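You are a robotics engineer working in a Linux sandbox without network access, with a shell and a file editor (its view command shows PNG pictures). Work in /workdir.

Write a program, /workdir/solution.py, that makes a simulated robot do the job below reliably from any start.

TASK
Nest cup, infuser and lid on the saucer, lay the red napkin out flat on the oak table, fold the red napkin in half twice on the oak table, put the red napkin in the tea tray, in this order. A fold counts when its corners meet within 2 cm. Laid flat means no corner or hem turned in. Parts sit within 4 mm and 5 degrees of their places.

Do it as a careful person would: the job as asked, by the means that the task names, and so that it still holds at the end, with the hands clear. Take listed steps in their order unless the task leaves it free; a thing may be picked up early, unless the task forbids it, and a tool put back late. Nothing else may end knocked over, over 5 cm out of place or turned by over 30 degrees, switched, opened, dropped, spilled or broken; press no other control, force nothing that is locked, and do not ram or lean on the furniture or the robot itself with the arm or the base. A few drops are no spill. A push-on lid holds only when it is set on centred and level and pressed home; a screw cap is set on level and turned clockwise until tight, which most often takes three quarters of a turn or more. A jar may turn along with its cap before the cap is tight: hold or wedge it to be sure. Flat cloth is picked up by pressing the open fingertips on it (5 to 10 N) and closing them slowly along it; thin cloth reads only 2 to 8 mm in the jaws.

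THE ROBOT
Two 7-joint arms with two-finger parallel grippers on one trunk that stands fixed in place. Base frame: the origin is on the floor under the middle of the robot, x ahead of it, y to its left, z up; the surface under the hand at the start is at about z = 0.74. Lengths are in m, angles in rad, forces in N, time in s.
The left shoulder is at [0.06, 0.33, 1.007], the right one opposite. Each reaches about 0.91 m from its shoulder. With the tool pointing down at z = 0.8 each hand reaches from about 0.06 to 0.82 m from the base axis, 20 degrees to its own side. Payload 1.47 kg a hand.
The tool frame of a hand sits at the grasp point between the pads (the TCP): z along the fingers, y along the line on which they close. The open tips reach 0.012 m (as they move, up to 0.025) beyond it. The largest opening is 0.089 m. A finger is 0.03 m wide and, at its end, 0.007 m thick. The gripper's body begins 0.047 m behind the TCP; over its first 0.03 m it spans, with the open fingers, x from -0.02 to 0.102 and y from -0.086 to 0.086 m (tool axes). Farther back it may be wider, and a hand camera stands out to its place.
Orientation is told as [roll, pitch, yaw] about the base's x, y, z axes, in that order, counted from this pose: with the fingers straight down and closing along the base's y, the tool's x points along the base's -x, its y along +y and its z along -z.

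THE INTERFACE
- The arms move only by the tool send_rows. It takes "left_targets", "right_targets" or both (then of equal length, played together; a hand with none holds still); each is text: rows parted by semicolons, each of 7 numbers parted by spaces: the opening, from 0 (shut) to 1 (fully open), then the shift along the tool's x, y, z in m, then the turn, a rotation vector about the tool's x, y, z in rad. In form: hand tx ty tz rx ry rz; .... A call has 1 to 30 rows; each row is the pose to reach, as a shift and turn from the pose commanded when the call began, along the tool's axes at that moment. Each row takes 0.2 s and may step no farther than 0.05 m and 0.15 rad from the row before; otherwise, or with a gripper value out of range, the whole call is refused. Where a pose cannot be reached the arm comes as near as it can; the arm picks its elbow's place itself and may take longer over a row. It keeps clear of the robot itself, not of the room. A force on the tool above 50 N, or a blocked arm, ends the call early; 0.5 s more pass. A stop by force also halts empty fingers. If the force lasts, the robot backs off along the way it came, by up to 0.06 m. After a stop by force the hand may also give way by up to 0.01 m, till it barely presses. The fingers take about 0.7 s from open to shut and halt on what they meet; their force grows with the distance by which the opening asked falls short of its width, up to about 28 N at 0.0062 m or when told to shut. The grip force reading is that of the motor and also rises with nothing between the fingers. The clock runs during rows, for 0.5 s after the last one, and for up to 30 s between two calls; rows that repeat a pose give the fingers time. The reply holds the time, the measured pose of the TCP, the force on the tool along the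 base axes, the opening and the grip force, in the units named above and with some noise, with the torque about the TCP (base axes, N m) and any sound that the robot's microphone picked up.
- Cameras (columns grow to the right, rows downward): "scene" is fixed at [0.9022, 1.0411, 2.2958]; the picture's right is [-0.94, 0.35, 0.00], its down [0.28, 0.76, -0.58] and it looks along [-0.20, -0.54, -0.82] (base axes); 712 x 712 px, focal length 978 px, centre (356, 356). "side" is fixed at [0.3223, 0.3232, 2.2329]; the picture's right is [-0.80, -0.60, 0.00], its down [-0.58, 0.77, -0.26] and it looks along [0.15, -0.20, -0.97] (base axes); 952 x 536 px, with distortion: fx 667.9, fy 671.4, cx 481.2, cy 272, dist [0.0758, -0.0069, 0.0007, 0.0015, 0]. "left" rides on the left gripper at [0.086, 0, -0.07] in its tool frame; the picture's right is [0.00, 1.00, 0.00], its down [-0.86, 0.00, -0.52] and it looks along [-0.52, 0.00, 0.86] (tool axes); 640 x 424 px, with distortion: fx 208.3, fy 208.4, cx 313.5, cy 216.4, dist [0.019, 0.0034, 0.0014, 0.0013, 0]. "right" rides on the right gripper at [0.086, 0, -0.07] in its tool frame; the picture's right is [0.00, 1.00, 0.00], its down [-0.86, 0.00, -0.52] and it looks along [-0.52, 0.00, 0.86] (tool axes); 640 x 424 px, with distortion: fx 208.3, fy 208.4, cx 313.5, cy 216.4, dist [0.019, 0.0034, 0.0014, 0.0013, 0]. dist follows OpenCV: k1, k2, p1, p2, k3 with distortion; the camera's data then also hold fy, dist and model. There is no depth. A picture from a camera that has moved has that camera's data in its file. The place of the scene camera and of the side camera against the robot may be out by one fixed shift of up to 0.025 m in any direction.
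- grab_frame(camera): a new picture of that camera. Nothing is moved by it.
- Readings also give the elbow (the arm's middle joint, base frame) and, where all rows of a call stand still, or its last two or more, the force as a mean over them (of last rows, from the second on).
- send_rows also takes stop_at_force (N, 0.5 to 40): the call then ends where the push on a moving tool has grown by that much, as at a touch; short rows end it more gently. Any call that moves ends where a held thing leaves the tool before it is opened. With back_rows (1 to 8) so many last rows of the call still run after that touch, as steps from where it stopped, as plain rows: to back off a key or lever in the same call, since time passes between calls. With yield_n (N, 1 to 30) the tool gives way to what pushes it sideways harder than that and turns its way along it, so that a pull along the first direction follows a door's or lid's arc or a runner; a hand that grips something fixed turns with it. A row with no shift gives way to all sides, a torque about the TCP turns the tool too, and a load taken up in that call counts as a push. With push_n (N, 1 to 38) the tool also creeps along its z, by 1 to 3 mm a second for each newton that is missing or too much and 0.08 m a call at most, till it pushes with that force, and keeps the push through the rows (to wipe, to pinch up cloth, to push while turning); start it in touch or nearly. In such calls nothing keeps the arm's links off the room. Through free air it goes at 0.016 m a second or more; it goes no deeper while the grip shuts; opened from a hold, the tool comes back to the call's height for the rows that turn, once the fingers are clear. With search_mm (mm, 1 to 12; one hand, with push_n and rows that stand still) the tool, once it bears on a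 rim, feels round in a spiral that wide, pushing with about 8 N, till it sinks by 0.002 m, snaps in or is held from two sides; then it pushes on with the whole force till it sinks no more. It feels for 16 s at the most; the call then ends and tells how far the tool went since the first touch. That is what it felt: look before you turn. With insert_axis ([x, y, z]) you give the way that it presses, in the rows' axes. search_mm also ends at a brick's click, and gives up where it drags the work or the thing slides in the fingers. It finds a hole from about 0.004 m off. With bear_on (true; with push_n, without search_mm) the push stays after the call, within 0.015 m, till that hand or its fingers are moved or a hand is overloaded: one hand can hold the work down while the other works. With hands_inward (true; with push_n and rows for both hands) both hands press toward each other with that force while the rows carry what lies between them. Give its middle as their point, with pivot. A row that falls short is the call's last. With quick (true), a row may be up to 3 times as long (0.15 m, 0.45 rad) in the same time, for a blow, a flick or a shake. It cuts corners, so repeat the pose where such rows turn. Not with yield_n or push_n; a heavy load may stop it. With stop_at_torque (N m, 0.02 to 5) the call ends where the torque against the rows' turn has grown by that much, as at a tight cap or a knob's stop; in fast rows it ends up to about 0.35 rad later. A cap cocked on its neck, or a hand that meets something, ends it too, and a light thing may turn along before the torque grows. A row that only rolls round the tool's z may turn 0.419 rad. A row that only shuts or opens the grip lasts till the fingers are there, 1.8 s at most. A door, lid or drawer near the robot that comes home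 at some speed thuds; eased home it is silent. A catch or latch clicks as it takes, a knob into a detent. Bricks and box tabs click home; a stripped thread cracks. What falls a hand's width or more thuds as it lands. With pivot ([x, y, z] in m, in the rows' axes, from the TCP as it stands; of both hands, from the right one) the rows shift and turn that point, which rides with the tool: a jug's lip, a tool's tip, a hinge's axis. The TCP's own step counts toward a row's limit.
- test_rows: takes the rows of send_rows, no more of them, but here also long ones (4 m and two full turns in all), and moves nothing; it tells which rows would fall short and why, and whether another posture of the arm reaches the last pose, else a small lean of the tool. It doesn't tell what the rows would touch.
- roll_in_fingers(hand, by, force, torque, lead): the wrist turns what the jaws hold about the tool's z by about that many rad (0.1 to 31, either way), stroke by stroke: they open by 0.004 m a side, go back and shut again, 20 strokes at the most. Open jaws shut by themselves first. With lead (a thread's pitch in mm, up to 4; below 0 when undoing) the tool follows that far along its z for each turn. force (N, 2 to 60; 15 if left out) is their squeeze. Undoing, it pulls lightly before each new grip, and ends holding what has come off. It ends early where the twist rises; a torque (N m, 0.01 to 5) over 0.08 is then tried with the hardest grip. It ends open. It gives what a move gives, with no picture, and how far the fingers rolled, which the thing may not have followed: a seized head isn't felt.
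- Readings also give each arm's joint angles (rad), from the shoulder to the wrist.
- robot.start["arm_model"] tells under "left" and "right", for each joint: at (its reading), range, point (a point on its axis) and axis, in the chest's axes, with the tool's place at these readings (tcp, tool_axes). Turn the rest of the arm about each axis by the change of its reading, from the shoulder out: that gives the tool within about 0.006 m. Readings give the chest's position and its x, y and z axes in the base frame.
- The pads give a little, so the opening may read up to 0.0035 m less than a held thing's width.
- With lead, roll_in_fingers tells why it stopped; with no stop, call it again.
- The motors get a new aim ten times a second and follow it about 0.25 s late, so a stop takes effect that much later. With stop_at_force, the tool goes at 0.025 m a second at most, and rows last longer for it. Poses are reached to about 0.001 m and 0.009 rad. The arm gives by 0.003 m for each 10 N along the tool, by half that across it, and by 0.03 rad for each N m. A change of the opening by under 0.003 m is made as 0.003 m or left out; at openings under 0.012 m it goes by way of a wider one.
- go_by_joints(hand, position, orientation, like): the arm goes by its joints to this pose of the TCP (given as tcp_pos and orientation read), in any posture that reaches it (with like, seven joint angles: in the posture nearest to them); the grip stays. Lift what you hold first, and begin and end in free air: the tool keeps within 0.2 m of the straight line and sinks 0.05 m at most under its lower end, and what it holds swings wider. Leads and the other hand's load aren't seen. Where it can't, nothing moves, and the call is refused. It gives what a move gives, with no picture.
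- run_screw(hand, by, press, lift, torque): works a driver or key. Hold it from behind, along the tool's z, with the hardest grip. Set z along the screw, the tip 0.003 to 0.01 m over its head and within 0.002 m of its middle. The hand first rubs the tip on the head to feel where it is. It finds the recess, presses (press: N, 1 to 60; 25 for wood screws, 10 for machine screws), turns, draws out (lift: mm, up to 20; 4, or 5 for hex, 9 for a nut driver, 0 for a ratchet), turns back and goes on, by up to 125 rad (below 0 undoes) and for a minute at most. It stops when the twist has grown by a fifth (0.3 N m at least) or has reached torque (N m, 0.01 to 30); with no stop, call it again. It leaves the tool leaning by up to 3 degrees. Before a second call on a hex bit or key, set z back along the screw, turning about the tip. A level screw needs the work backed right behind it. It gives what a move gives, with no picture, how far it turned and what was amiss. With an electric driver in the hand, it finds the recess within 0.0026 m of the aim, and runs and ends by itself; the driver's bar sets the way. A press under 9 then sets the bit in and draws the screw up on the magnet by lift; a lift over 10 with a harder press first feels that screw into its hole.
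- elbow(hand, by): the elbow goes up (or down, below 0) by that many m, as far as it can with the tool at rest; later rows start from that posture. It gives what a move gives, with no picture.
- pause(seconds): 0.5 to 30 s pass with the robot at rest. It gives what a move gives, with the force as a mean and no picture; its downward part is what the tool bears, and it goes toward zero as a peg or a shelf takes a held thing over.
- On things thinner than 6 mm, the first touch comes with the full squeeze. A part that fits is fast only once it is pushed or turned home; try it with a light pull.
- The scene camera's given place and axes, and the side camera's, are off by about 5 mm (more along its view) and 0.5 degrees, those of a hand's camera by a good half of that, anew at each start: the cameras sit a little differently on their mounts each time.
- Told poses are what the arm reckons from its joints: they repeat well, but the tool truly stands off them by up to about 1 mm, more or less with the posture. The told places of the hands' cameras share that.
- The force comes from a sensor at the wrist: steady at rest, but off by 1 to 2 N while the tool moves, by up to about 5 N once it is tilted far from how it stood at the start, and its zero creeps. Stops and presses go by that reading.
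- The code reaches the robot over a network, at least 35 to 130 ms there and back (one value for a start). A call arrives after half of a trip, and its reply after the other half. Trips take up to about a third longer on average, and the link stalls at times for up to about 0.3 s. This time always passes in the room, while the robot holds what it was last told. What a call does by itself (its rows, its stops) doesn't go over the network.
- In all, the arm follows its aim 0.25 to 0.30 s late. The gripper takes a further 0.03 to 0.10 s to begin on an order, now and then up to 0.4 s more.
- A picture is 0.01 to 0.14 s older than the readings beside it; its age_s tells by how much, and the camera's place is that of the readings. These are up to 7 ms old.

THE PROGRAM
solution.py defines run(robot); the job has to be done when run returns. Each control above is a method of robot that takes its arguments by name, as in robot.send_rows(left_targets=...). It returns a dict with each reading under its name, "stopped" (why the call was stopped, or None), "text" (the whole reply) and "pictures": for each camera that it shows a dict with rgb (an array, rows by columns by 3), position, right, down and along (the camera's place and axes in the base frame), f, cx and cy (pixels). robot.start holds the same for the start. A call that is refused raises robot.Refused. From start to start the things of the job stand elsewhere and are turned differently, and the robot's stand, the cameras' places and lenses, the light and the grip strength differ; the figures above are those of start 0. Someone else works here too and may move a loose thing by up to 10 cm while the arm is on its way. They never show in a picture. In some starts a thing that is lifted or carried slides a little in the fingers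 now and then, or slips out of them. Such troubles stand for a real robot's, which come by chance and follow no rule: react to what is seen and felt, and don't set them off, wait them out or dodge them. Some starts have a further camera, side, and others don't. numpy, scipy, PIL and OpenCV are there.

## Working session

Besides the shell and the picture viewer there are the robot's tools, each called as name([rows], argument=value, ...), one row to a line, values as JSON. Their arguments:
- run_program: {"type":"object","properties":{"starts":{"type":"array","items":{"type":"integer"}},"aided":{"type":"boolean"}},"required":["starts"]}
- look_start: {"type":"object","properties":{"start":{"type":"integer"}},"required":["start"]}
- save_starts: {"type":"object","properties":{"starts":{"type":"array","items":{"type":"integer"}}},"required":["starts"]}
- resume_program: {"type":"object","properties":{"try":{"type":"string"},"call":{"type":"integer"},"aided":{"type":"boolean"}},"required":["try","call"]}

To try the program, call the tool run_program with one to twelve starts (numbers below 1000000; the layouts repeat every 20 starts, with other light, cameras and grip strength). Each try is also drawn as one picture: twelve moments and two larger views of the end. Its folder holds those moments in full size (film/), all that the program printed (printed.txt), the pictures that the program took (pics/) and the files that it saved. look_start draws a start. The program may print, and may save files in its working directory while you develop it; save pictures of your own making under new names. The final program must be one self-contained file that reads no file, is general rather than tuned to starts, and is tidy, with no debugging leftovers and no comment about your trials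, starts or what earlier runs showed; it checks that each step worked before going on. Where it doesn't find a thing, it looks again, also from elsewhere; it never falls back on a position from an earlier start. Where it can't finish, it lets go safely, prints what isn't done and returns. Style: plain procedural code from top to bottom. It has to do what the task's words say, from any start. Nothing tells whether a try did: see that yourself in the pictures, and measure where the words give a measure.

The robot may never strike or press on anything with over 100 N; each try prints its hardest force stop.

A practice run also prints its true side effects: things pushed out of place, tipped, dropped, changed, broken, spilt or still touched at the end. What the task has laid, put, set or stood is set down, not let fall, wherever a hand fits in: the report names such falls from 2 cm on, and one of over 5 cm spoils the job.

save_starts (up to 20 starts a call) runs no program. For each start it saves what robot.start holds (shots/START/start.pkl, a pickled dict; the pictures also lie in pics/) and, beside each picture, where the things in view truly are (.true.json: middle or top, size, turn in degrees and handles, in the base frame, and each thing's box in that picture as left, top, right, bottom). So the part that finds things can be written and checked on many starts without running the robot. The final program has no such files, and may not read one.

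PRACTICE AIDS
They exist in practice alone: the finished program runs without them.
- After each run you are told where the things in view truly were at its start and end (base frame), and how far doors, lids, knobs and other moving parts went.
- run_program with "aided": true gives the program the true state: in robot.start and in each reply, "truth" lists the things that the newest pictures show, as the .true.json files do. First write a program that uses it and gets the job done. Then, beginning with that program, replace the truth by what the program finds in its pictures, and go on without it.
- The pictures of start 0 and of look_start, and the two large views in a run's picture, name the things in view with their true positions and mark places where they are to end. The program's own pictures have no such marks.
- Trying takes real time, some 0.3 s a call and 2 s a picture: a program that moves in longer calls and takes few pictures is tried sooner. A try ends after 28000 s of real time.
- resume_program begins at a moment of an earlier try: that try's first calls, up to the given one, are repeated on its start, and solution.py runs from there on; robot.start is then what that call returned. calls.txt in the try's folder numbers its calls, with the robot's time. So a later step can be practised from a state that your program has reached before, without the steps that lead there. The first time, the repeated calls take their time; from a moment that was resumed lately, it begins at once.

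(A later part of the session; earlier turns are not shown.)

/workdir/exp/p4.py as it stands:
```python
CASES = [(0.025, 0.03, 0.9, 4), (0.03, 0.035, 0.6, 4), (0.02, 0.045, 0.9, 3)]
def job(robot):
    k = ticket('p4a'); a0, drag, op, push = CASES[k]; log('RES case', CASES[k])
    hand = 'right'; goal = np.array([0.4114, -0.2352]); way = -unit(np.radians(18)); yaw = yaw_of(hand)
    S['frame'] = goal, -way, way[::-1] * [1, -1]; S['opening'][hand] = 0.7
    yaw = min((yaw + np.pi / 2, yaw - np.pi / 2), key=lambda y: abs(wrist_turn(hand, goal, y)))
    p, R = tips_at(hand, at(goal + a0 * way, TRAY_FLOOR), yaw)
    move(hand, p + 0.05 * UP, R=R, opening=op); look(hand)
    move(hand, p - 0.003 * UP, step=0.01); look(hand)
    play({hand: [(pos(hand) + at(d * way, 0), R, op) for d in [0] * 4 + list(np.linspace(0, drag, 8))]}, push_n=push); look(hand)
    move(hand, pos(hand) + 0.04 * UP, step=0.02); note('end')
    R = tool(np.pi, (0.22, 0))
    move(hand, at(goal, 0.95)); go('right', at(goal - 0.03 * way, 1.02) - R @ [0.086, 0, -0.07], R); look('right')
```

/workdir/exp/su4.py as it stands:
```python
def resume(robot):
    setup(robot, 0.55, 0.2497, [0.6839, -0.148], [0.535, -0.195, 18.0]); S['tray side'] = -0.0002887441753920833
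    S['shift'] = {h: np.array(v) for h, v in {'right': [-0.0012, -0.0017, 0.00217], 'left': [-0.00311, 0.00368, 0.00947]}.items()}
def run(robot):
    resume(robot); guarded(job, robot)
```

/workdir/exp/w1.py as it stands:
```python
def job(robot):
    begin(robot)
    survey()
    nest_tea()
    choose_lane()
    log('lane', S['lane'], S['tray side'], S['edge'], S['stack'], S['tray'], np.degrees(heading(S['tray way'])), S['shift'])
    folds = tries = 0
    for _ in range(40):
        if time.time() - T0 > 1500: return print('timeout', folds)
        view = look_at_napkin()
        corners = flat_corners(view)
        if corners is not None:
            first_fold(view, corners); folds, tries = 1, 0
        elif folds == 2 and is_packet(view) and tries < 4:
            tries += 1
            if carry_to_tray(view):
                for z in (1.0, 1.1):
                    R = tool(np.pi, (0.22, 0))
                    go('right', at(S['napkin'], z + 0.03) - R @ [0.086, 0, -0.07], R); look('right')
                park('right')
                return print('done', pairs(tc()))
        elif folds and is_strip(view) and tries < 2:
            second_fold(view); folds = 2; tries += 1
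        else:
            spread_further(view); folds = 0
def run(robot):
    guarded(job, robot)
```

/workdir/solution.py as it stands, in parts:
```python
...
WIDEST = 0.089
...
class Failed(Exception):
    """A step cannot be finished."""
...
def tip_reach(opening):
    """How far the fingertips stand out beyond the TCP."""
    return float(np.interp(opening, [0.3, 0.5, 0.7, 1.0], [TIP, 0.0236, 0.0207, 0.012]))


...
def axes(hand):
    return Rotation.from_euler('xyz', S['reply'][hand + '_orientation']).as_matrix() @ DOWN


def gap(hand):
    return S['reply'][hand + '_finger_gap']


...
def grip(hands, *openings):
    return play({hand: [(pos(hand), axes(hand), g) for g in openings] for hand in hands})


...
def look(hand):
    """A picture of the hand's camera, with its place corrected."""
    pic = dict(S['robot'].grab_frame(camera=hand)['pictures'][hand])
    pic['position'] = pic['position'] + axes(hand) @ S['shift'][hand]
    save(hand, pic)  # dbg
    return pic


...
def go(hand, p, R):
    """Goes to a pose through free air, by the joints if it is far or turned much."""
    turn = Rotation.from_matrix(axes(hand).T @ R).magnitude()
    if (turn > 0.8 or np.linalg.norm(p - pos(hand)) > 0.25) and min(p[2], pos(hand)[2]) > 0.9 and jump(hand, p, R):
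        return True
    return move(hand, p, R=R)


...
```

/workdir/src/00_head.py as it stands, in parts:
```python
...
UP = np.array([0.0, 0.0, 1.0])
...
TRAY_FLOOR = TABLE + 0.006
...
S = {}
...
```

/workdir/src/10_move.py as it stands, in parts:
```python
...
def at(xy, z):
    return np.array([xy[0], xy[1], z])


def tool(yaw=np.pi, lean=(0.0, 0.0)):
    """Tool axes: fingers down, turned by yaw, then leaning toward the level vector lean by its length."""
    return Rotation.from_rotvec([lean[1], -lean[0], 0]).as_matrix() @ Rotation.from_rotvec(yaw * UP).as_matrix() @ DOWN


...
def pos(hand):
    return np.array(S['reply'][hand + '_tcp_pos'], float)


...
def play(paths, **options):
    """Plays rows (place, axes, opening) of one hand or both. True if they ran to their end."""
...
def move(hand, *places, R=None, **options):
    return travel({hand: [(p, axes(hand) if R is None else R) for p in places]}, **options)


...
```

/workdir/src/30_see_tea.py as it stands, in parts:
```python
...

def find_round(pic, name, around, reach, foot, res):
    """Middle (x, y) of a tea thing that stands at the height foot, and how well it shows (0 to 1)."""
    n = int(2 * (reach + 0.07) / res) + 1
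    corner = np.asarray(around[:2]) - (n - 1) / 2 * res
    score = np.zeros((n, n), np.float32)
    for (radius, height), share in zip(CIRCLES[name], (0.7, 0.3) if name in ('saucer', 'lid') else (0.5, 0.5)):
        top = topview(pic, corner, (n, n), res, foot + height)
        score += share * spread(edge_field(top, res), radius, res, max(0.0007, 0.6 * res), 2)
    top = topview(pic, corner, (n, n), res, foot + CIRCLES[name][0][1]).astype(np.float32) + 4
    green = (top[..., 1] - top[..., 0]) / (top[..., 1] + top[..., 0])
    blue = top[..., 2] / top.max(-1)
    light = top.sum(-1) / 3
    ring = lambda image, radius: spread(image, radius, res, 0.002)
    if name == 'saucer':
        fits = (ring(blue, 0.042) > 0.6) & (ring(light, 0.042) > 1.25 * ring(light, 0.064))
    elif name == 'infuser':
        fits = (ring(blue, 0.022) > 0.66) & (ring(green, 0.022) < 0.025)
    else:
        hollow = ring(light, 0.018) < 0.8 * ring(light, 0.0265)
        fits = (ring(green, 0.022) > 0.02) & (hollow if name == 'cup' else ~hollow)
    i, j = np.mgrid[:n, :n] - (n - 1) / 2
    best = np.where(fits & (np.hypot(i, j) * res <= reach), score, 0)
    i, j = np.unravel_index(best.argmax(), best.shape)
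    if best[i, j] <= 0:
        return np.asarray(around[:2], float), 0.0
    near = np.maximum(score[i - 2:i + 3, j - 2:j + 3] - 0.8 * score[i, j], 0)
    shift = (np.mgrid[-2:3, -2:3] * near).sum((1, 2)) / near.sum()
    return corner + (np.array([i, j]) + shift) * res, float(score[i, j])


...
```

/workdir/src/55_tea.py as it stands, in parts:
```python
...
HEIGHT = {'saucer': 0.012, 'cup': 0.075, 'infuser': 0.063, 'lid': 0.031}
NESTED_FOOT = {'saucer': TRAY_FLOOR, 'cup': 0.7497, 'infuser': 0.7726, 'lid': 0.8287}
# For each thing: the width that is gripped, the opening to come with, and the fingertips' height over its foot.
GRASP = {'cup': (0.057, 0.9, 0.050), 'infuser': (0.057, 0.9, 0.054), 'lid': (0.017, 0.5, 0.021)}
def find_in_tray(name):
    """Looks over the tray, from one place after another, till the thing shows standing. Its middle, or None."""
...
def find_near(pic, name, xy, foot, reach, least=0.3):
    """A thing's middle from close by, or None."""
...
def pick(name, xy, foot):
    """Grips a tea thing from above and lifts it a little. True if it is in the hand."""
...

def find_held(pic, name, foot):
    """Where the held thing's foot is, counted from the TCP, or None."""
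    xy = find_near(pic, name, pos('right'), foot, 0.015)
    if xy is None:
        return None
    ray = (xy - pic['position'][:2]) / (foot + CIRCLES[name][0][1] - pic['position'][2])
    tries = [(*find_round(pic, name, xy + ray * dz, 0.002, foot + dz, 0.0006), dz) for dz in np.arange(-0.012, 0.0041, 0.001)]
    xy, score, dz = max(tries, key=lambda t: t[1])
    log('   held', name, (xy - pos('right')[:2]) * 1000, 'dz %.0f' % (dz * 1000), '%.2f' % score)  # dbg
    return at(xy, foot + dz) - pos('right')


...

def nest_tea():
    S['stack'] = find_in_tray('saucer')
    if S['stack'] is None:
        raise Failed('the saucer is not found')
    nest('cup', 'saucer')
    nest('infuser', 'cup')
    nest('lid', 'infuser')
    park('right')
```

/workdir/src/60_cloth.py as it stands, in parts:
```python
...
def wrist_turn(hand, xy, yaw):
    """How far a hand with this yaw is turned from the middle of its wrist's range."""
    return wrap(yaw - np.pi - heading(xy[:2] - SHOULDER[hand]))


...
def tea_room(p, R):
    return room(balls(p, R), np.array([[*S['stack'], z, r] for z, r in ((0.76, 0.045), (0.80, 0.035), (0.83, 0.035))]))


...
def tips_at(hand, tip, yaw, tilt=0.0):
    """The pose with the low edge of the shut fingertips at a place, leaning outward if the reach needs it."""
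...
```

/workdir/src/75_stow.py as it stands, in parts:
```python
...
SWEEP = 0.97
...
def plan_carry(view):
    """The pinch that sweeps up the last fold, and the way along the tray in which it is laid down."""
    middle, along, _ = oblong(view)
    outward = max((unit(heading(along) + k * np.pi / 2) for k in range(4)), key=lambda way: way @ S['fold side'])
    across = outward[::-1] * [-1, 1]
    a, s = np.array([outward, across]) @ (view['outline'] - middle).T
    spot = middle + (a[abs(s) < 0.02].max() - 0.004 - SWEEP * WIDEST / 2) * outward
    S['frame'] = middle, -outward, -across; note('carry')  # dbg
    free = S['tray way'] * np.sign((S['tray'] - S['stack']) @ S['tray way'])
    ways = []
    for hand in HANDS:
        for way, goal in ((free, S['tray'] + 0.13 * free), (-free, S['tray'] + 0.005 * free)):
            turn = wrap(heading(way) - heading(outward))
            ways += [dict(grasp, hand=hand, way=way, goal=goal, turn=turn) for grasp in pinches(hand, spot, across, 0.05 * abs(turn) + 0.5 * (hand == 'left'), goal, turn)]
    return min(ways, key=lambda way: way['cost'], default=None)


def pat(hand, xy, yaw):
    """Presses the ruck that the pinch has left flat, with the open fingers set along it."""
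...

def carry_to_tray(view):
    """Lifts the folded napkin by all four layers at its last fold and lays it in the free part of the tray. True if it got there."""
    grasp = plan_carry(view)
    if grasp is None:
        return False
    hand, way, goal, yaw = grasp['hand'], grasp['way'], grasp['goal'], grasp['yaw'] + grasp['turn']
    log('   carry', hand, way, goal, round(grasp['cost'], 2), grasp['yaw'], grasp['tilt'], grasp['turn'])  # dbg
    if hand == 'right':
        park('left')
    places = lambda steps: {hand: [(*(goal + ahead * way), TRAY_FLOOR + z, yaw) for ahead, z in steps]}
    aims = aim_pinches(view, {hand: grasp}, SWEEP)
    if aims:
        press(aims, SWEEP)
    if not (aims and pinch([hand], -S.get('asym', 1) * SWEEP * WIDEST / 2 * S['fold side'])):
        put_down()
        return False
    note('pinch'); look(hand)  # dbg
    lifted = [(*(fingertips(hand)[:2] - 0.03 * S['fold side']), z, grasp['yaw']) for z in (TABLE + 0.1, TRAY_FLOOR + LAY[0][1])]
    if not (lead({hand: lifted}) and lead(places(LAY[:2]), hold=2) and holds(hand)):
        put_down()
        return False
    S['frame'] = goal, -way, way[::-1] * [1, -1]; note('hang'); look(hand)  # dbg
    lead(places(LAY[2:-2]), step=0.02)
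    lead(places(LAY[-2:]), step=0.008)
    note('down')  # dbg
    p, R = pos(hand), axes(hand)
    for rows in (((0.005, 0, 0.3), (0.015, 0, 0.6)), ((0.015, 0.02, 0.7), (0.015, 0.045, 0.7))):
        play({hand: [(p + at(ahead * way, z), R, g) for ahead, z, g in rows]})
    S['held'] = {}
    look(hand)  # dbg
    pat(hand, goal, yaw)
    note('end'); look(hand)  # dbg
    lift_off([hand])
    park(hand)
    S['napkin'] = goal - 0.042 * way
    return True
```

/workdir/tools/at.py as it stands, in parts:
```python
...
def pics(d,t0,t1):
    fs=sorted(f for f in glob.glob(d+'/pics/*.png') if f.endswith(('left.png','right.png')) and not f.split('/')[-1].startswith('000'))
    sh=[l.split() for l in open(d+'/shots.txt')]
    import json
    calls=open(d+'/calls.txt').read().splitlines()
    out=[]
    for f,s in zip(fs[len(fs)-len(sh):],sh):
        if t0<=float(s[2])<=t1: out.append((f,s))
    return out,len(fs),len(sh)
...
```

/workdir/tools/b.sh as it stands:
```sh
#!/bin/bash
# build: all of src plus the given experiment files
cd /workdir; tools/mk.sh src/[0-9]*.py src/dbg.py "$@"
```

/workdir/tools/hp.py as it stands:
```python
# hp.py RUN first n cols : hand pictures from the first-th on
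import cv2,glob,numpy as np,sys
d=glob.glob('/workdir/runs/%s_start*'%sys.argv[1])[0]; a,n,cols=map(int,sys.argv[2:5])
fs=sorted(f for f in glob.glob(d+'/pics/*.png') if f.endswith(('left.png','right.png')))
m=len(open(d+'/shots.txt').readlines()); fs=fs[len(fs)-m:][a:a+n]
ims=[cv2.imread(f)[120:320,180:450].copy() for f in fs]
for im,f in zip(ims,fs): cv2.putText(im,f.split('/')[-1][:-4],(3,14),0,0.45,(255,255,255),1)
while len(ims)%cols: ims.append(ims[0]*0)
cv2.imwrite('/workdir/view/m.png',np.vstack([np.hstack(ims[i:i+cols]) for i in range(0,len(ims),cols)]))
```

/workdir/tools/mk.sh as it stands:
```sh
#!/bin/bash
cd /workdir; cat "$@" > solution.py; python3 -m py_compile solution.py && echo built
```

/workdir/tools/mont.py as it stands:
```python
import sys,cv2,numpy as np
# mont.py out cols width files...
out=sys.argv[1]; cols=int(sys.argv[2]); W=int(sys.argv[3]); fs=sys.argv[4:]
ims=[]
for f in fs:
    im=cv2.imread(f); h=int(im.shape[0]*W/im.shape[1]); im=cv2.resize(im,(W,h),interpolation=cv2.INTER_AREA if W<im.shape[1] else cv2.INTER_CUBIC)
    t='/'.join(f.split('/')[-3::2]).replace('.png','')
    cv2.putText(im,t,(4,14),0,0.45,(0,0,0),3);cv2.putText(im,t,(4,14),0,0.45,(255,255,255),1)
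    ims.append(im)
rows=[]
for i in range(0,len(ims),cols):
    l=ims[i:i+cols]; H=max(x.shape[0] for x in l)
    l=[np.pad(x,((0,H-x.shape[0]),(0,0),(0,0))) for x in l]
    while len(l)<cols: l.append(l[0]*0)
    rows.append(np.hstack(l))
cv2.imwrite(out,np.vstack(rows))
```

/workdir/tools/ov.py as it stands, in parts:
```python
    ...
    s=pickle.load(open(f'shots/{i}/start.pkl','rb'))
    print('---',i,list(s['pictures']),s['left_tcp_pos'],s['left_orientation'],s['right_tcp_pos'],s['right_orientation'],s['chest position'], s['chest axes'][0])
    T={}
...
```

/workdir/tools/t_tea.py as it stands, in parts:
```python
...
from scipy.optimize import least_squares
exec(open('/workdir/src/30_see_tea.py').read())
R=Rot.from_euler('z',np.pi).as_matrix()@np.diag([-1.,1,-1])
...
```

resume_program(try="184_start4", call=257, aided=true)

```text
start 4: the program ran to its end; ended at 414 s after 11 calls; force stops 0; side effects: none; picture: runs/185_start4/film.png
truly, at the start (base frame, m): green cup middle [0.538, -0.135, 0.783], turned 17.0 degrees; steel infuser middle [0.571, -0.24, 0.777], turned 17.0 degrees; green lid middle [0.459, -0.218, 0.761], turned 17.0 degrees; red napkin middle [0.672, 0.414, 0.755], its own corners [[0.716, 0.432, 0.742], [0.757, 0.375, 0.741], [0.666, 0.261, 0.741], [0.569, 0.518, 0.741]], 36% lying open; oak table top [0.674, -0.085, 0.74], turned 90.0 degrees; tea tray top [0.535, -0.194, 0.746], turned -163.0 degrees; tea tray middle [0.535, -0.194, 0.751], turned -163.0 degrees; saucer middle [0.686, -0.146, 0.752], turned 17.0 degrees
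truly, at the end (base frame, m): green cup middle [0.685, -0.148, 0.787], turned 17.0 degrees; steel infuser middle [0.683, -0.148, 0.804], turned 18.0 degrees; green lid middle [0.683, -0.148, 0.844], turned 17.0 degrees; red napkin middle [0.423, -0.224, 0.751], its own corners [[0.472, -0.133, 0.754], [0.469, -0.119, 0.749], [0.467, -0.12, 0.747], [0.449, -0.126, 0.748]], 23% lying open; oak table top [0.674, -0.085, 0.74], turned 90.0 degrees; tea tray top [0.535, -0.194, 0.746], turned -163.0 degrees; tea tray middle [0.535, -0.194, 0.751], turned -163.0 degrees; saucer middle [0.686, -0.146, 0.752], turned 17.0 degrees
```

resume_program(try="184_start4", call=257, aided=true)

```text
start 4: the program ran to its end; ended at 413 s after 11 calls; force stops 0; side effects: none; picture: runs/186_start4/film.png
truly, at the start (base frame, m): green cup middle [0.538, -0.135, 0.783], turned 17.0 degrees; steel infuser middle [0.571, -0.24, 0.777], turned 17.0 degrees; green lid middle [0.459, -0.218, 0.761], turned 17.0 degrees; red napkin middle [0.672, 0.414, 0.755], its own corners [[0.716, 0.432, 0.742], [0.757, 0.375, 0.741], [0.666, 0.261, 0.741], [0.569, 0.518, 0.741]], 36% lying open; oak table top [0.674, -0.085, 0.74], turned 90.0 degrees; tea tray top [0.535, -0.194, 0.746], turned -163.0 degrees; tea tray middle [0.535, -0.194, 0.751], turned -163.0 degrees; saucer middle [0.686, -0.146, 0.752], turned 17.0 degrees
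truly, at the end (base frame, m): green cup middle [0.685, -0.148, 0.787], turned 17.0 degrees; steel infuser middle [0.683, -0.148, 0.804], turned 18.0 degrees; green lid middle [0.683, -0.148, 0.844], turned 17.0 degrees; red napkin middle [0.421, -0.222, 0.753], its own corners [[0.463, -0.128, 0.754], [0.457, -0.115, 0.749], [0.456, -0.115, 0.747], [0.443, -0.123, 0.749]], 22% lying open; oak table top [0.674, -0.085, 0.74], turned 90.0 degrees; tea tray top [0.535, -0.194, 0.746], turned -163.0 degrees; tea tray middle [0.535, -0.194, 0.751], turned -163.0 degrees; saucer middle [0.686, -0.146, 0.752], turned 17.0 degrees
```

```bash
cd /workdir; for r in 185 186; do grep -E "RES|stop|Trace|Error" runs/${r}_start4/log.txt | cut -c1-150; python tools/hp.py $r 0 4 4; cp view/m.png view/m$r.png; done; python tools/mont.py view/m.png 1 1080 view/m185.png view/m186.png
```

```text
 401.3  127 RES case (0.025, 0.03, 0.9, 4)
 410.8  158 RES end a [88 70 91 89] s [92 92 93 78] z [ 7  8  9 14] max 25 tip [223 659] 0.0219 0.0804
 401.3    2 RES case (0.03, 0.035, 0.6, 4)
 410.7   30 RES end a [80 65 81 82] s [101  97 100  86] z [ 7  9  9 14] max 21 tip [223 659] 0.0219 0.0532
```

View /workdir/view/m.png

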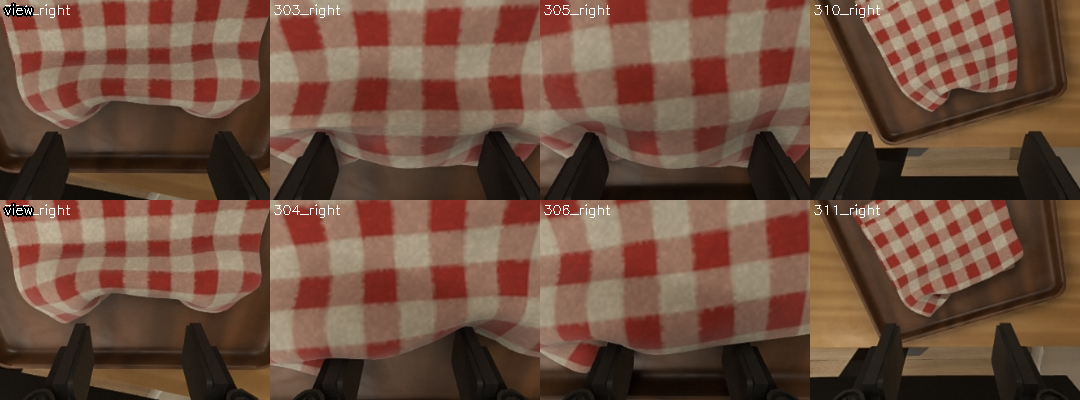

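```bash
cd /workdir; sed -i "s/^CASES.*/CASES = [(-0.04, -0.06, 0.7, 7), (-0.02, -0.06, 0.7, 5)]/; s/p4a/p4b/" exp/p4.py; tools/b.sh exp/su4.py exp/p4.py
```

```text
built
```

resume_program(try="184_start4", call=257, aided=true)

```text
start 4: the program ran to its end; ended at 414 s after 11 calls; force stops 0; side effects: none; picture: runs/187_start4/film.png
truly, at the start (base frame, m): green cup middle [0.538, -0.135, 0.783], turned 17.0 degrees; steel infuser middle [0.571, -0.24, 0.777], turned 17.0 degrees; green lid middle [0.459, -0.218, 0.761], turned 17.0 degrees; red napkin middle [0.672, 0.414, 0.755], its own corners [[0.716, 0.432, 0.742], [0.757, 0.375, 0.741], [0.666, 0.261, 0.741], [0.569, 0.518, 0.741]], 36% lying open; oak table top [0.674, -0.085, 0.74], turned 90.0 degrees; tea tray top [0.535, -0.194, 0.746], turned -163.0 degrees; tea tray middle [0.535, -0.194, 0.751], turned -163.0 degrees; saucer middle [0.686, -0.146, 0.752], turned 17.0 degrees
truly, at the end (base frame, m): green cup middle [0.685, -0.148, 0.787], turned 17.0 degrees; steel infuser middle [0.683, -0.148, 0.804], turned 18.0 degrees; green lid middle [0.683, -0.148, 0.844], turned 17.0 degrees; red napkin middle [0.487, -0.203, 0.751], its own corners [[0.541, -0.113, 0.754], [0.537, -0.1, 0.749], [0.535, -0.1, 0.747], [0.528, -0.105, 0.749]], 26% lying open; oak table top [0.674, -0.085, 0.74], turned 90.0 degrees; tea tray top [0.535, -0.194, 0.746], turned -163.0 degrees; tea tray middle [0.535, -0.194, 0.751], turned -163.0 degrees; saucer middle [0.686, -0.146, 0.752], turned 17.0 degrees
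```

```bash
cd /workdir; for r in 187; do grep -E "RES|stop|Trace|Error" runs/${r}_start4/log.txt | cut -c1-150; python tools/hp.py $r 0 4 4; done
```

```text
 401.3    2 RES case (-0.04, -0.06, 0.7, 7)
 410.7   24 RES end a [159 151 161 161] s [90 88 90 76] z [ 7  9  9 14] max 16 tip [223 659] 0.0219 0.0624
```

View /workdir/view/m.png

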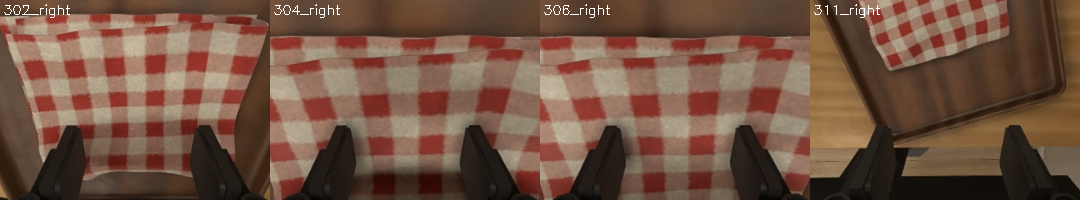

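```bash
cd /workdir; python - <<'EOF'
p='src/75_stow.py'; s=open(p).read()
old=s[s.index('def pat'):s.index('def carry_to_tray')]
new='''def roll_out(hand, xy, way, yaw):
    """Draws the napkin along under the open fingertips, so that the edge that the pinch has tucked under rolls out behind it."""
    yaw = min((yaw + np.pi / 2, yaw - np.pi / 2), key=lambda y: abs(wrist_turn(hand, xy, y))
              - 30 * min(0.03, *(tea_room(at(xy + d * way, 0.77), tool(y)) for d in (0, 0.06))))
    p, R = tips_at(hand, at(xy, TRAY_FLOOR), yaw)
    move(hand, p + 0.05 * UP, R=R, opening=0.7)
    move(hand, p - 0.002 * UP, step=0.01)
    play({hand: [(pos(hand) + at(d * way, 0), R, 0.7) for d in [0] * 4 + list(np.linspace(0, 0.06, 8))]}, push_n=7)
    move(hand, pos(hand) + 0.04 * UP, step=0.02)


'''
s=s.replace(old,new).replace("pat(hand, goal, yaw)","roll_out(hand, goal - 0.04 * way, -way, yaw)").replace("S['tray'] + 0.13 * free","S['tray'] + 0.15 * free").replace("S['tray'] + 0.005 * free","S['tray']").replace("S['napkin'] = goal - 0.042 * way","S['napkin'] = goal - 0.075 * way").replace("-S.get('asym', 1) * SWEEP","-SWEEP")
open(p,'w').write(s)
EOF
ls runs/180_start11/pics | grep png | tr '\n' ' '; fs=$(ls runs/180_start11/pics/*_right.png | tail -7); python tools/mont.py view/m.png 4 480 $fs
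```

```text
000_left.png 000_right.png 000_scene.png 000_side.png 005_right.png 007_right.png 010_left.png 012_left.png 017_right.png 019_right.png 023_right.png 026_right.png 033_right.png 040_right.png 041_right.png 044_right.png 047_right.png 051_right.png 056_right.png 061_right.png 066_right.png 071_right.png 
```

View /workdir/view/m.png

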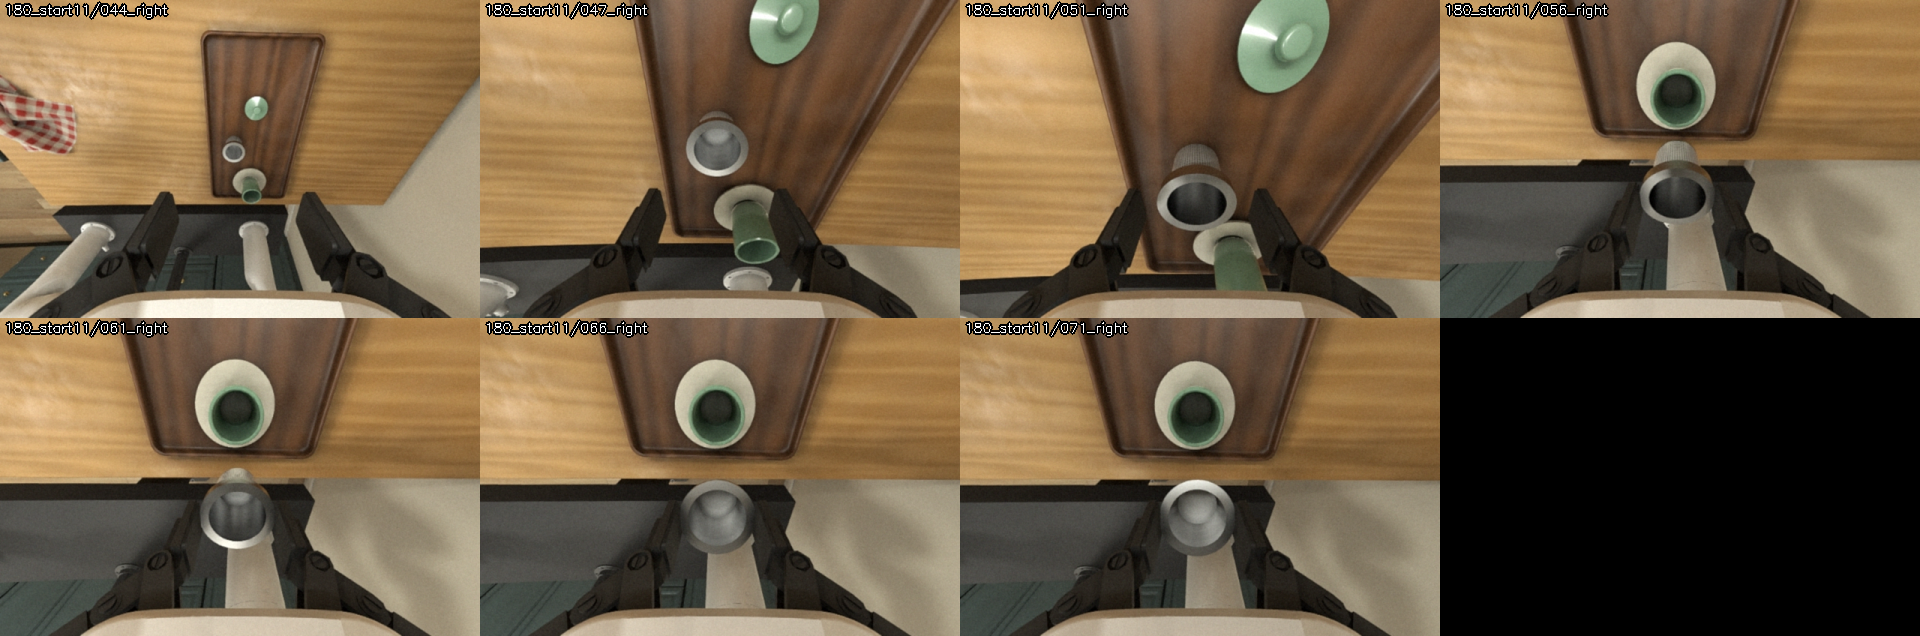

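```bash
cd /workdir; cat runs/180_start11/pics/056_right.json | head -c 600; echo; grep -l "gripped" runs/*/log.txt | tr '\n' ' ' | sed 's/runs\///g; s/\/log.txt//g'; echo; grep -h "held " runs/*/log.txt | grep -v stop | awk '{print $4, $(NF)}' | sort | awk '{a[$1]=a[$1]" "$2} END{for(k in a) print k, a[k]}' | cut -c1-500; grep -l "left the tool" $(grep -l "gripped" runs/*/log.txt) | while read f; do awk -v f=$f '/lane/{exit} /left the tool/{print f, $0}' $f | cut -c1-220; done
```

```text
{"position": [0.3673, -0.2978, 0.999], "right": [0.0012, -1.0, 0.0017], "down": [-0.8549, -0.0001, 0.5187], "along": [-0.5187, -0.0021, -0.8549], "f": 208.3, "cx": 313.5, "cy": 216.4, "fy": 208.4, "dist": [0.019, 0.0034, 0.0014, 0.0013, 0], "model": "radial", "age_s": 0.045}
038_start0 038_start1 038_start4 039_start10 039_start11 039_start12 039_start13 039_start14 039_start2 039_start3 039_start5 039_start6 039_start7 039_start8 039_start9 040_start10 040_start15 040_start16 040_start17 040_start18 040_start2 156_start0 156_start10 156_start2 156_start4 156_start5 156_start6 180_start11 180_start2 180_start3 180_start4 180_start5 180_start6 
lid  0.40 0.42 0.45 0.47 0.47 0.48 0.48 0.48 0.48 0.48 0.49 0.49 0.49 0.49 0.49 0.49 0.50 0.50 0.52 0.52 0.53 0.53 0.57 0.58
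infuser  0.38 0.40 0.45 0.50 0.55 0.61 0.67 0.69 0.69 0.71 0.71 0.71 0.73 0.73 0.74 0.76 0.76 0.80 0.81 0.81 0.81 0.83 0.83 0.83 0.83 0.84 0.84 0.86 0.86 0.87 0.88 0.88 0.89 0.91 0.91 0.91
cup  0.73 0.73 0.73 0.74 0.75 0.75 0.77 0.77 0.77 0.77 0.77 0.78 0.78 0.79 0.79 0.79 0.79 0.79 0.80 0.80 0.81 0.81 0.81 0.81 0.81 0.81 0.82 0.82 0.82 0.82 0.82 0.82 0.83 0.83 0.84 0.85 0.85
runs/038_start1/log.txt   52.1   47    stop: stopped in row 8 (right hand): the held thing left the tool; the comma {'right': array([ 0.6555, -0.3005,  0.9133])}
runs/040_start17/log.txt   48.8   53    stop: stopped in row 5 (right hand): the held thing left the tool; the comma {'right': array([ 0.4403, -0.3553,  0.9077])}
```

```bash
cd /workdir; for r in 038_start1 040_start17; do echo == $r; grep -v TRUE runs/$r/log.txt | sed -n 4,24p | cut -c1-130; done; echo; grep -H "held " runs/*/log.txt | grep -v stop | sed 's/runs\///; s/\/log.txt://' | awk '{l=$0; gsub(/[\[\]]/," ",l); split(l,a," "); if (a[6]*a[6]+a[7]*a[7]>12 || a[9]<-3 || a[9]>2) print}' | cut -c1-100
```

```text
== 038_start1
  18.6   16 find saucer [ 0.6894 -0.3067] 0.83
  20.2   18 find cup [ 0.5433 -0.313 ] 0.89
  23.5   20    near cup [ 0.5438 -0.3147] 0.95
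  26.6   23 find saucer [ 0.6893 -0.3064] 0.84
  28.1   25 find cup [ 0.5432 -0.313 ] 0.90
  32.3   28    near cup [ 0.5441 -0.3146] 0.95
  36.1   32 find saucer [ 0.6894 -0.3066] 0.85
  37.7   34 find cup [ 0.5433 -0.3131] 0.90
  41.6   37    near cup [ 0.5441 -0.3147] 0.95
  45.2   40    near cup [ 0.5459 -0.3156] 0.80
  48.5   43 gripped cup 0.0581
  52.1   47    stop: stopped in row 8 (right hand): the held thing left the tool; the comma {'right': array([ 0.6555, -0.3005,  0.
  54.9   51 find saucer [ 0.6873 -0.3119] 0.85
  56.4   53 find cup [ 0.545 -0.375] 0.00
  58.9   56 find cup [ 0.545 -0.375] 0.00
  61.9   59 find cup [ 0.545 -0.375] 0.00
  64.5   62 find cup [ 0.545 -0.375] 0.00
== 040_start17
  21.4   21 find saucer (array([ 0.4429, -0.4316]), 0.821412205696106)
  23.0   23 find cup (array([ 0.5067, -0.2974]), 0.8382369875907898)
  26.4   27    near cup [ 0.5019 -0.3004] 0.95
  29.8   30    stop: stopped in row 7 (right hand): the force on the tool changed by as muc {'right': array([ 0.502 , -0.3004,  0.
  32.8   34    near cup [ 0.4429 -0.4316] 0.00
  35.2   38 find cup (array([ 0.4519, -0.3375]), 0.7607170939445496)
  38.8   41    near cup [ 0.4536 -0.3388] 0.93
  42.6   45    near cup [ 0.4551 -0.3396] 0.83
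  45.9   49 gripped cup 0.0576
  48.8   53    stop: stopped in row 5 (right hand): the held thing left the tool; the comma {'right': array([ 0.4403, -0.3553,  0.
  50.0   55    near cup [ 0.4429 -0.4316] 0.00
  52.4   59 find cup (array([ 0.4598, -0.3292]), 0.7742340564727783)
  56.5   63    near cup [ 0.461  -0.3301] 0.94
  60.3   67    near cup [ 0.4628 -0.331 ] 0.80
  63.6   70 gripped cup 0.058
  67.5   78    near saucer [ 0.4409 -0.4319] 0.83
  67.5   78    near cup [ 0.3924 -0.41  ] 0.82
  67.5   79    held cup [-0.789   0.7327] dz -1 0.84
  72.2   85    stop: stopped in row 6 (right hand): the force on the tool changed by as muc {'right': array([ 0.4422, -0.4327,  0.
  72.2   85 down cup high -0.0006 [-0.2, -0.5, 0.3] 0.058
  77.2   92    near cup [ 0.4395 -0.4316] 0.88

039_start11  39.0   42    held cup [0.3481 0.2579] dz -5 0.73
039_start2  76.8   83    held infuser [-0.2038  0.2542] dz -5 0.71
039_start6  38.9   44    held cup [-3.0607 -2.3916] dz -3 0.77
040_start15  39.8   44    held cup [-0.2545 -1.8025] dz -8 0.73
040_start16  94.0  117    held infuser [ 6.8999 -3.5184] dz 0 0.55
040_start17  94.3  114    held infuser [-1.5584 -0.1793] dz -8 0.61
156_start10  98.9  121    held lid [-2.3257  0.8257] dz -7 0.57
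180_start11  65.7   92    held infuser [12.4159  0.3762] dz 3 0.50
180_start11  71.0  101    held infuser [ 9.4089 -1.9851] dz 2 0.45
180_start11  76.5  113    held infuser [11.8718  2.5524] dz 1 0.38
180_start11  82.3  125    held infuser [6.1919 2.1576] dz 2 0.40
180_start2  67.9   91    held infuser [1.798 0.21 ] dz -4 0.67
```

```bash
cd /workdir; python - <<'EOF'
p='src/30_see_tea.py'; s=open(p).read()
s=s.replace("def find_round(pic, name, around, reach, foot, res):","def find_round(pic, name, around, reach, foot, res, by_colour=True):")
s=s.replace("best = np.where(fits & (np.hypot","best = np.where((fits | (not by_colour)) & (np.hypot")
open(p,'w').write(s)
p='src/55_tea.py'; s=open(p).read()
old=s[s.index('def find_held'):s.index('def nest_tea')]
new='''def find_held(pic, name, held):
    """Where the held thing's foot is, counted from the TCP. It may have slid from where it was taken to be."""
    tries = [(*find_round(pic, name, pos('right'), 0.006, (pos('right') + held)[2] + dz, 0.0008, False), dz) for dz in np.arange(-0.012, 0.0041, 0.001)]
    xy, score, dz = max(tries, key=lambda t: t[1])
    log('   held', name, (xy - pos('right')[:2]) * 1000, 'dz %.0f' % (dz * 1000), '%.2f' % score)  # dbg
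    return at(xy - pos('right')[:2], held[2] + dz) if score > 0.35 else held


def carry_low(name, held, goal):
    """Carries the held thing to a place, no higher than it must to clear the tray's rim and the other things."""
    things = [(p, TRAY_FLOOR + HEIGHT[other]) for other, (p, score) in S['places'].items() if other != name and score > 0.45]
    things.append((S['stack'], NESTED_FOOT[BASE[name]] + HEIGHT[BASE[name]]))
    clear = lambda xy: max([TRAY_FLOOR + 0.016] + [top for p, top in things if np.linalg.norm(p - xy) < 0.09]) + 0.016
    way = np.linspace(pos('right')[:2], goal, int(np.linalg.norm(goal - pos('right')[:2]) / 0.018) + 2)
    move('right', *(at(xy, clear(xy) - held[2]) for xy in way), step=0.02)
    return gap('right') > GRASP[name][0] - 0.007


def let_go(name):
    touch = GRASP[name][0] / WIDEST
    grip(['right'], touch - 0.02, touch + 0.04, touch + 0.1, GRASP[name][1])
    move('right', pos('right') + 0.05 * UP, step=0.015)


def set_on(name, correction, home):
    """Sets the held thing on its base and lets go. If it does not go on, it is stood back at home."""
    base, (width, _, tips) = BASE[name], GRASP[name]
    held = -(tips + tip_reach(width / WIDEST)) * UP
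    rim = NESTED_FOOT[base] + HEIGHT[base]
    back = -axes('right')[:2, 0] * 0.055
    for _ in range(4):
        if not carry_low(name, held, S['stack'] + back):
            return
        pic = look('right')
        seen = find_near(pic, base, S['stack'], NESTED_FOOT[base], 0.13)
        if seen is None:
            move('right', pos('right') + 0.08 * UP)
            seen = find_near(look('right'), base, S['stack'], NESTED_FOOT[base], 0.13)
        if seen is None:
            continue
        moved, S['stack'] = np.linalg.norm(seen - S['stack']), seen
        if moved < 0.012:
            held = find_held(pic, name, held)
            move('right', at(S['stack'] + correction, rim + 0.012) - held, step=0.012)
            move('right', at(S['stack'] + correction, NESTED_FOOT[name] - 0.014) - held, step=0.004, stop_at_force=4)
            log('down', name, 'high %.4f' % ((pos('right') + held)[2] - NESTED_FOOT[name]), S['reply']['right_wrist_force'], gap('right'))  # dbg
            if (pos('right') + held)[2] < NESTED_FOOT[name] + 0.006:
                return let_go(name)
            break
    if carry_low(name, held, home):
        move('right', at(home, TRAY_FLOOR - 0.014) - held, step=0.004, stop_at_force=4)
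        let_go(name)


def nest(name):
    """Puts a tea thing on its base, and looks from above whether it sits centred."""
    xy, foot, correction = find_in_tray(name), TRAY_FLOOR, np.zeros(2)
    home = xy
    for _ in range(8):
        if xy is None:
            raise Failed('the %s is not found standing' % name)
        if pick(name, xy, foot):
            set_on(name, correction, home)
        move('right', at(pos('right'), 0.93), at(S['stack'] - axes('right')[:2, 0] * 0.06, 0.93), opening=1.0)
        xy, foot = find_near(look('right'), name, S['stack'], NESTED_FOOT[name], 0.012, 0.7), NESTED_FOOT[name]
        if xy is None:
            xy, foot = find_in_tray(name), TRAY_FLOOR
        elif np.linalg.norm(xy - S['stack']) > 0.0026:
            correction = correction + 0.7 * (S['stack'] - xy)
        else:
            return
    raise Failed('the %s does not sit centred on the %s' % (name, BASE[name]))


'''
s=s.replace(old,new)
s=s.replace("""    nest('cup', 'saucer')
    nest('infuser', 'cup')
    nest('lid', 'infuser')
""","""    for name in BASE:
        nest(name)
""").replace("NESTED_FOOT = ","BASE = {'cup': 'saucer', 'infuser': 'cup', 'lid': 'infuser'}\nNESTED_FOOT = ",1)
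open(p,'w').write(s)
EOF
tools/b.sh exp/w1.py; cat > /tmp/fh.py <<'EOF'
import json, glob, re, numpy as np
exec(open('/workdir/solution.py').read())
log=lambda *a: print(*a)
def load(f):
    d=json.load(open(f[:-4]+'.json')); d={k:np.array(v) if isinstance(v,list) else v for k,v in d.items()}; d['rgb']=cv2.imread(f)[:,:,::-1].copy(); return d
for run in ['180_start11','040_start16','040_start17','156_start10','180_start2','180_start4']:
    d='/workdir/runs/'+run
    sh=[l.split() for l in open(d+'/shots.txt')]
    calls=[l.split() for l in open(d+'/calls.txt')]
    for l in open(d+'/log.txt'):
        if '   held ' in l:
            t=float(l.split()[0]); name=l.split()[3]
            n=[int(c[0]) for c in calls if abs(float(c[1])-t)<0.15 and c[3]=='grab_frame'][0]
            fs=[f for f in sorted(glob.glob(d+'/pics/*_right.png'))]
            g=[int(c[0]) for c in calls if c[3]=='grab_frame']
            allf=sorted(f for f in glob.glob(d+'/pics/*.png') if not f.split('/')[-1].startswith('000'))
            f=allf[g.index(n)]
            pic=load(f); s=np.array([float(v) for v in [x for x in sh if abs(float(x[2])-t)<0.15][0][3:6]])
            y=pic['right']; z=np.array([0,0,-1.]); x=np.cross(y,z); R=np.c_[x,y,z]
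            p=pic['position']-R@[0.086,0,-0.07]; pic['position']=pic['position']+R@s
            S['reply']={'right_tcp_pos':p}
            print(run,l.strip()[12:],end=' | '); t0=time.time()
            w,_,tips=GRASP[name]; find_held(pic,name,-(tips+tip_reach(w/WIDEST))*UP)
print(time.time()-t0)
EOF
python /tmp/fh.py
```

```text
built
180_start11  held cup [-0.9126 -0.7025] dz -1 0.75 |    held cup [-0.6959 -0.6305] dz -1 0.76
180_start11  held infuser [12.4159  0.3762] dz 3 0.50 |    held infuser [-1.6191 -0.1588] dz -7 0.76
180_start11  held infuser [ 9.4089 -1.9851] dz 2 0.45 |    held infuser [0.8266 0.2625] dz -7 0.51
180_start11  held infuser [11.8718  2.5524] dz 1 0.38 |    held infuser [-0.9521 -0.2425] dz -12 0.46
180_start11  held infuser [6.1919 2.1576] dz 2 0.40 |    held infuser [0.428  0.0047] dz -10 0.46
040_start16  held cup [-1.8805  0.0962] dz -3 0.85 |    held cup [-1.6665  1.4127] dz -2 0.87
040_start16  held infuser [1.4211 0.1249] dz 0 0.76 |    held infuser [-0.6645  0.1354] dz -3 0.85
040_start16  held infuser [ 6.8999 -3.5184] dz 0 0.55 |    held infuser [-1.2683  0.1489] dz -1 0.85
040_start16   held infuser [ 0.3589 -0.7088] dz 0 0.81 |    held infuser [-0.9969 -0.4862] dz -1 0.86Traceback (most recent call last):
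  File "/tmp/fh.py", line 13, in <module>
    n=[int(c[0]) for c in calls if abs(float(c[1])-t)<0.15 and c[3]=='grab_frame'][0]
      ~~~~~~~~~~~~~~~~~~~~~~~~~~~~~~~~~~~~~~~~~~~~~~~~~~~~~~~~~~~~~~~~~~~~~~~~~~~~^^^
IndexError: list index out of range
```

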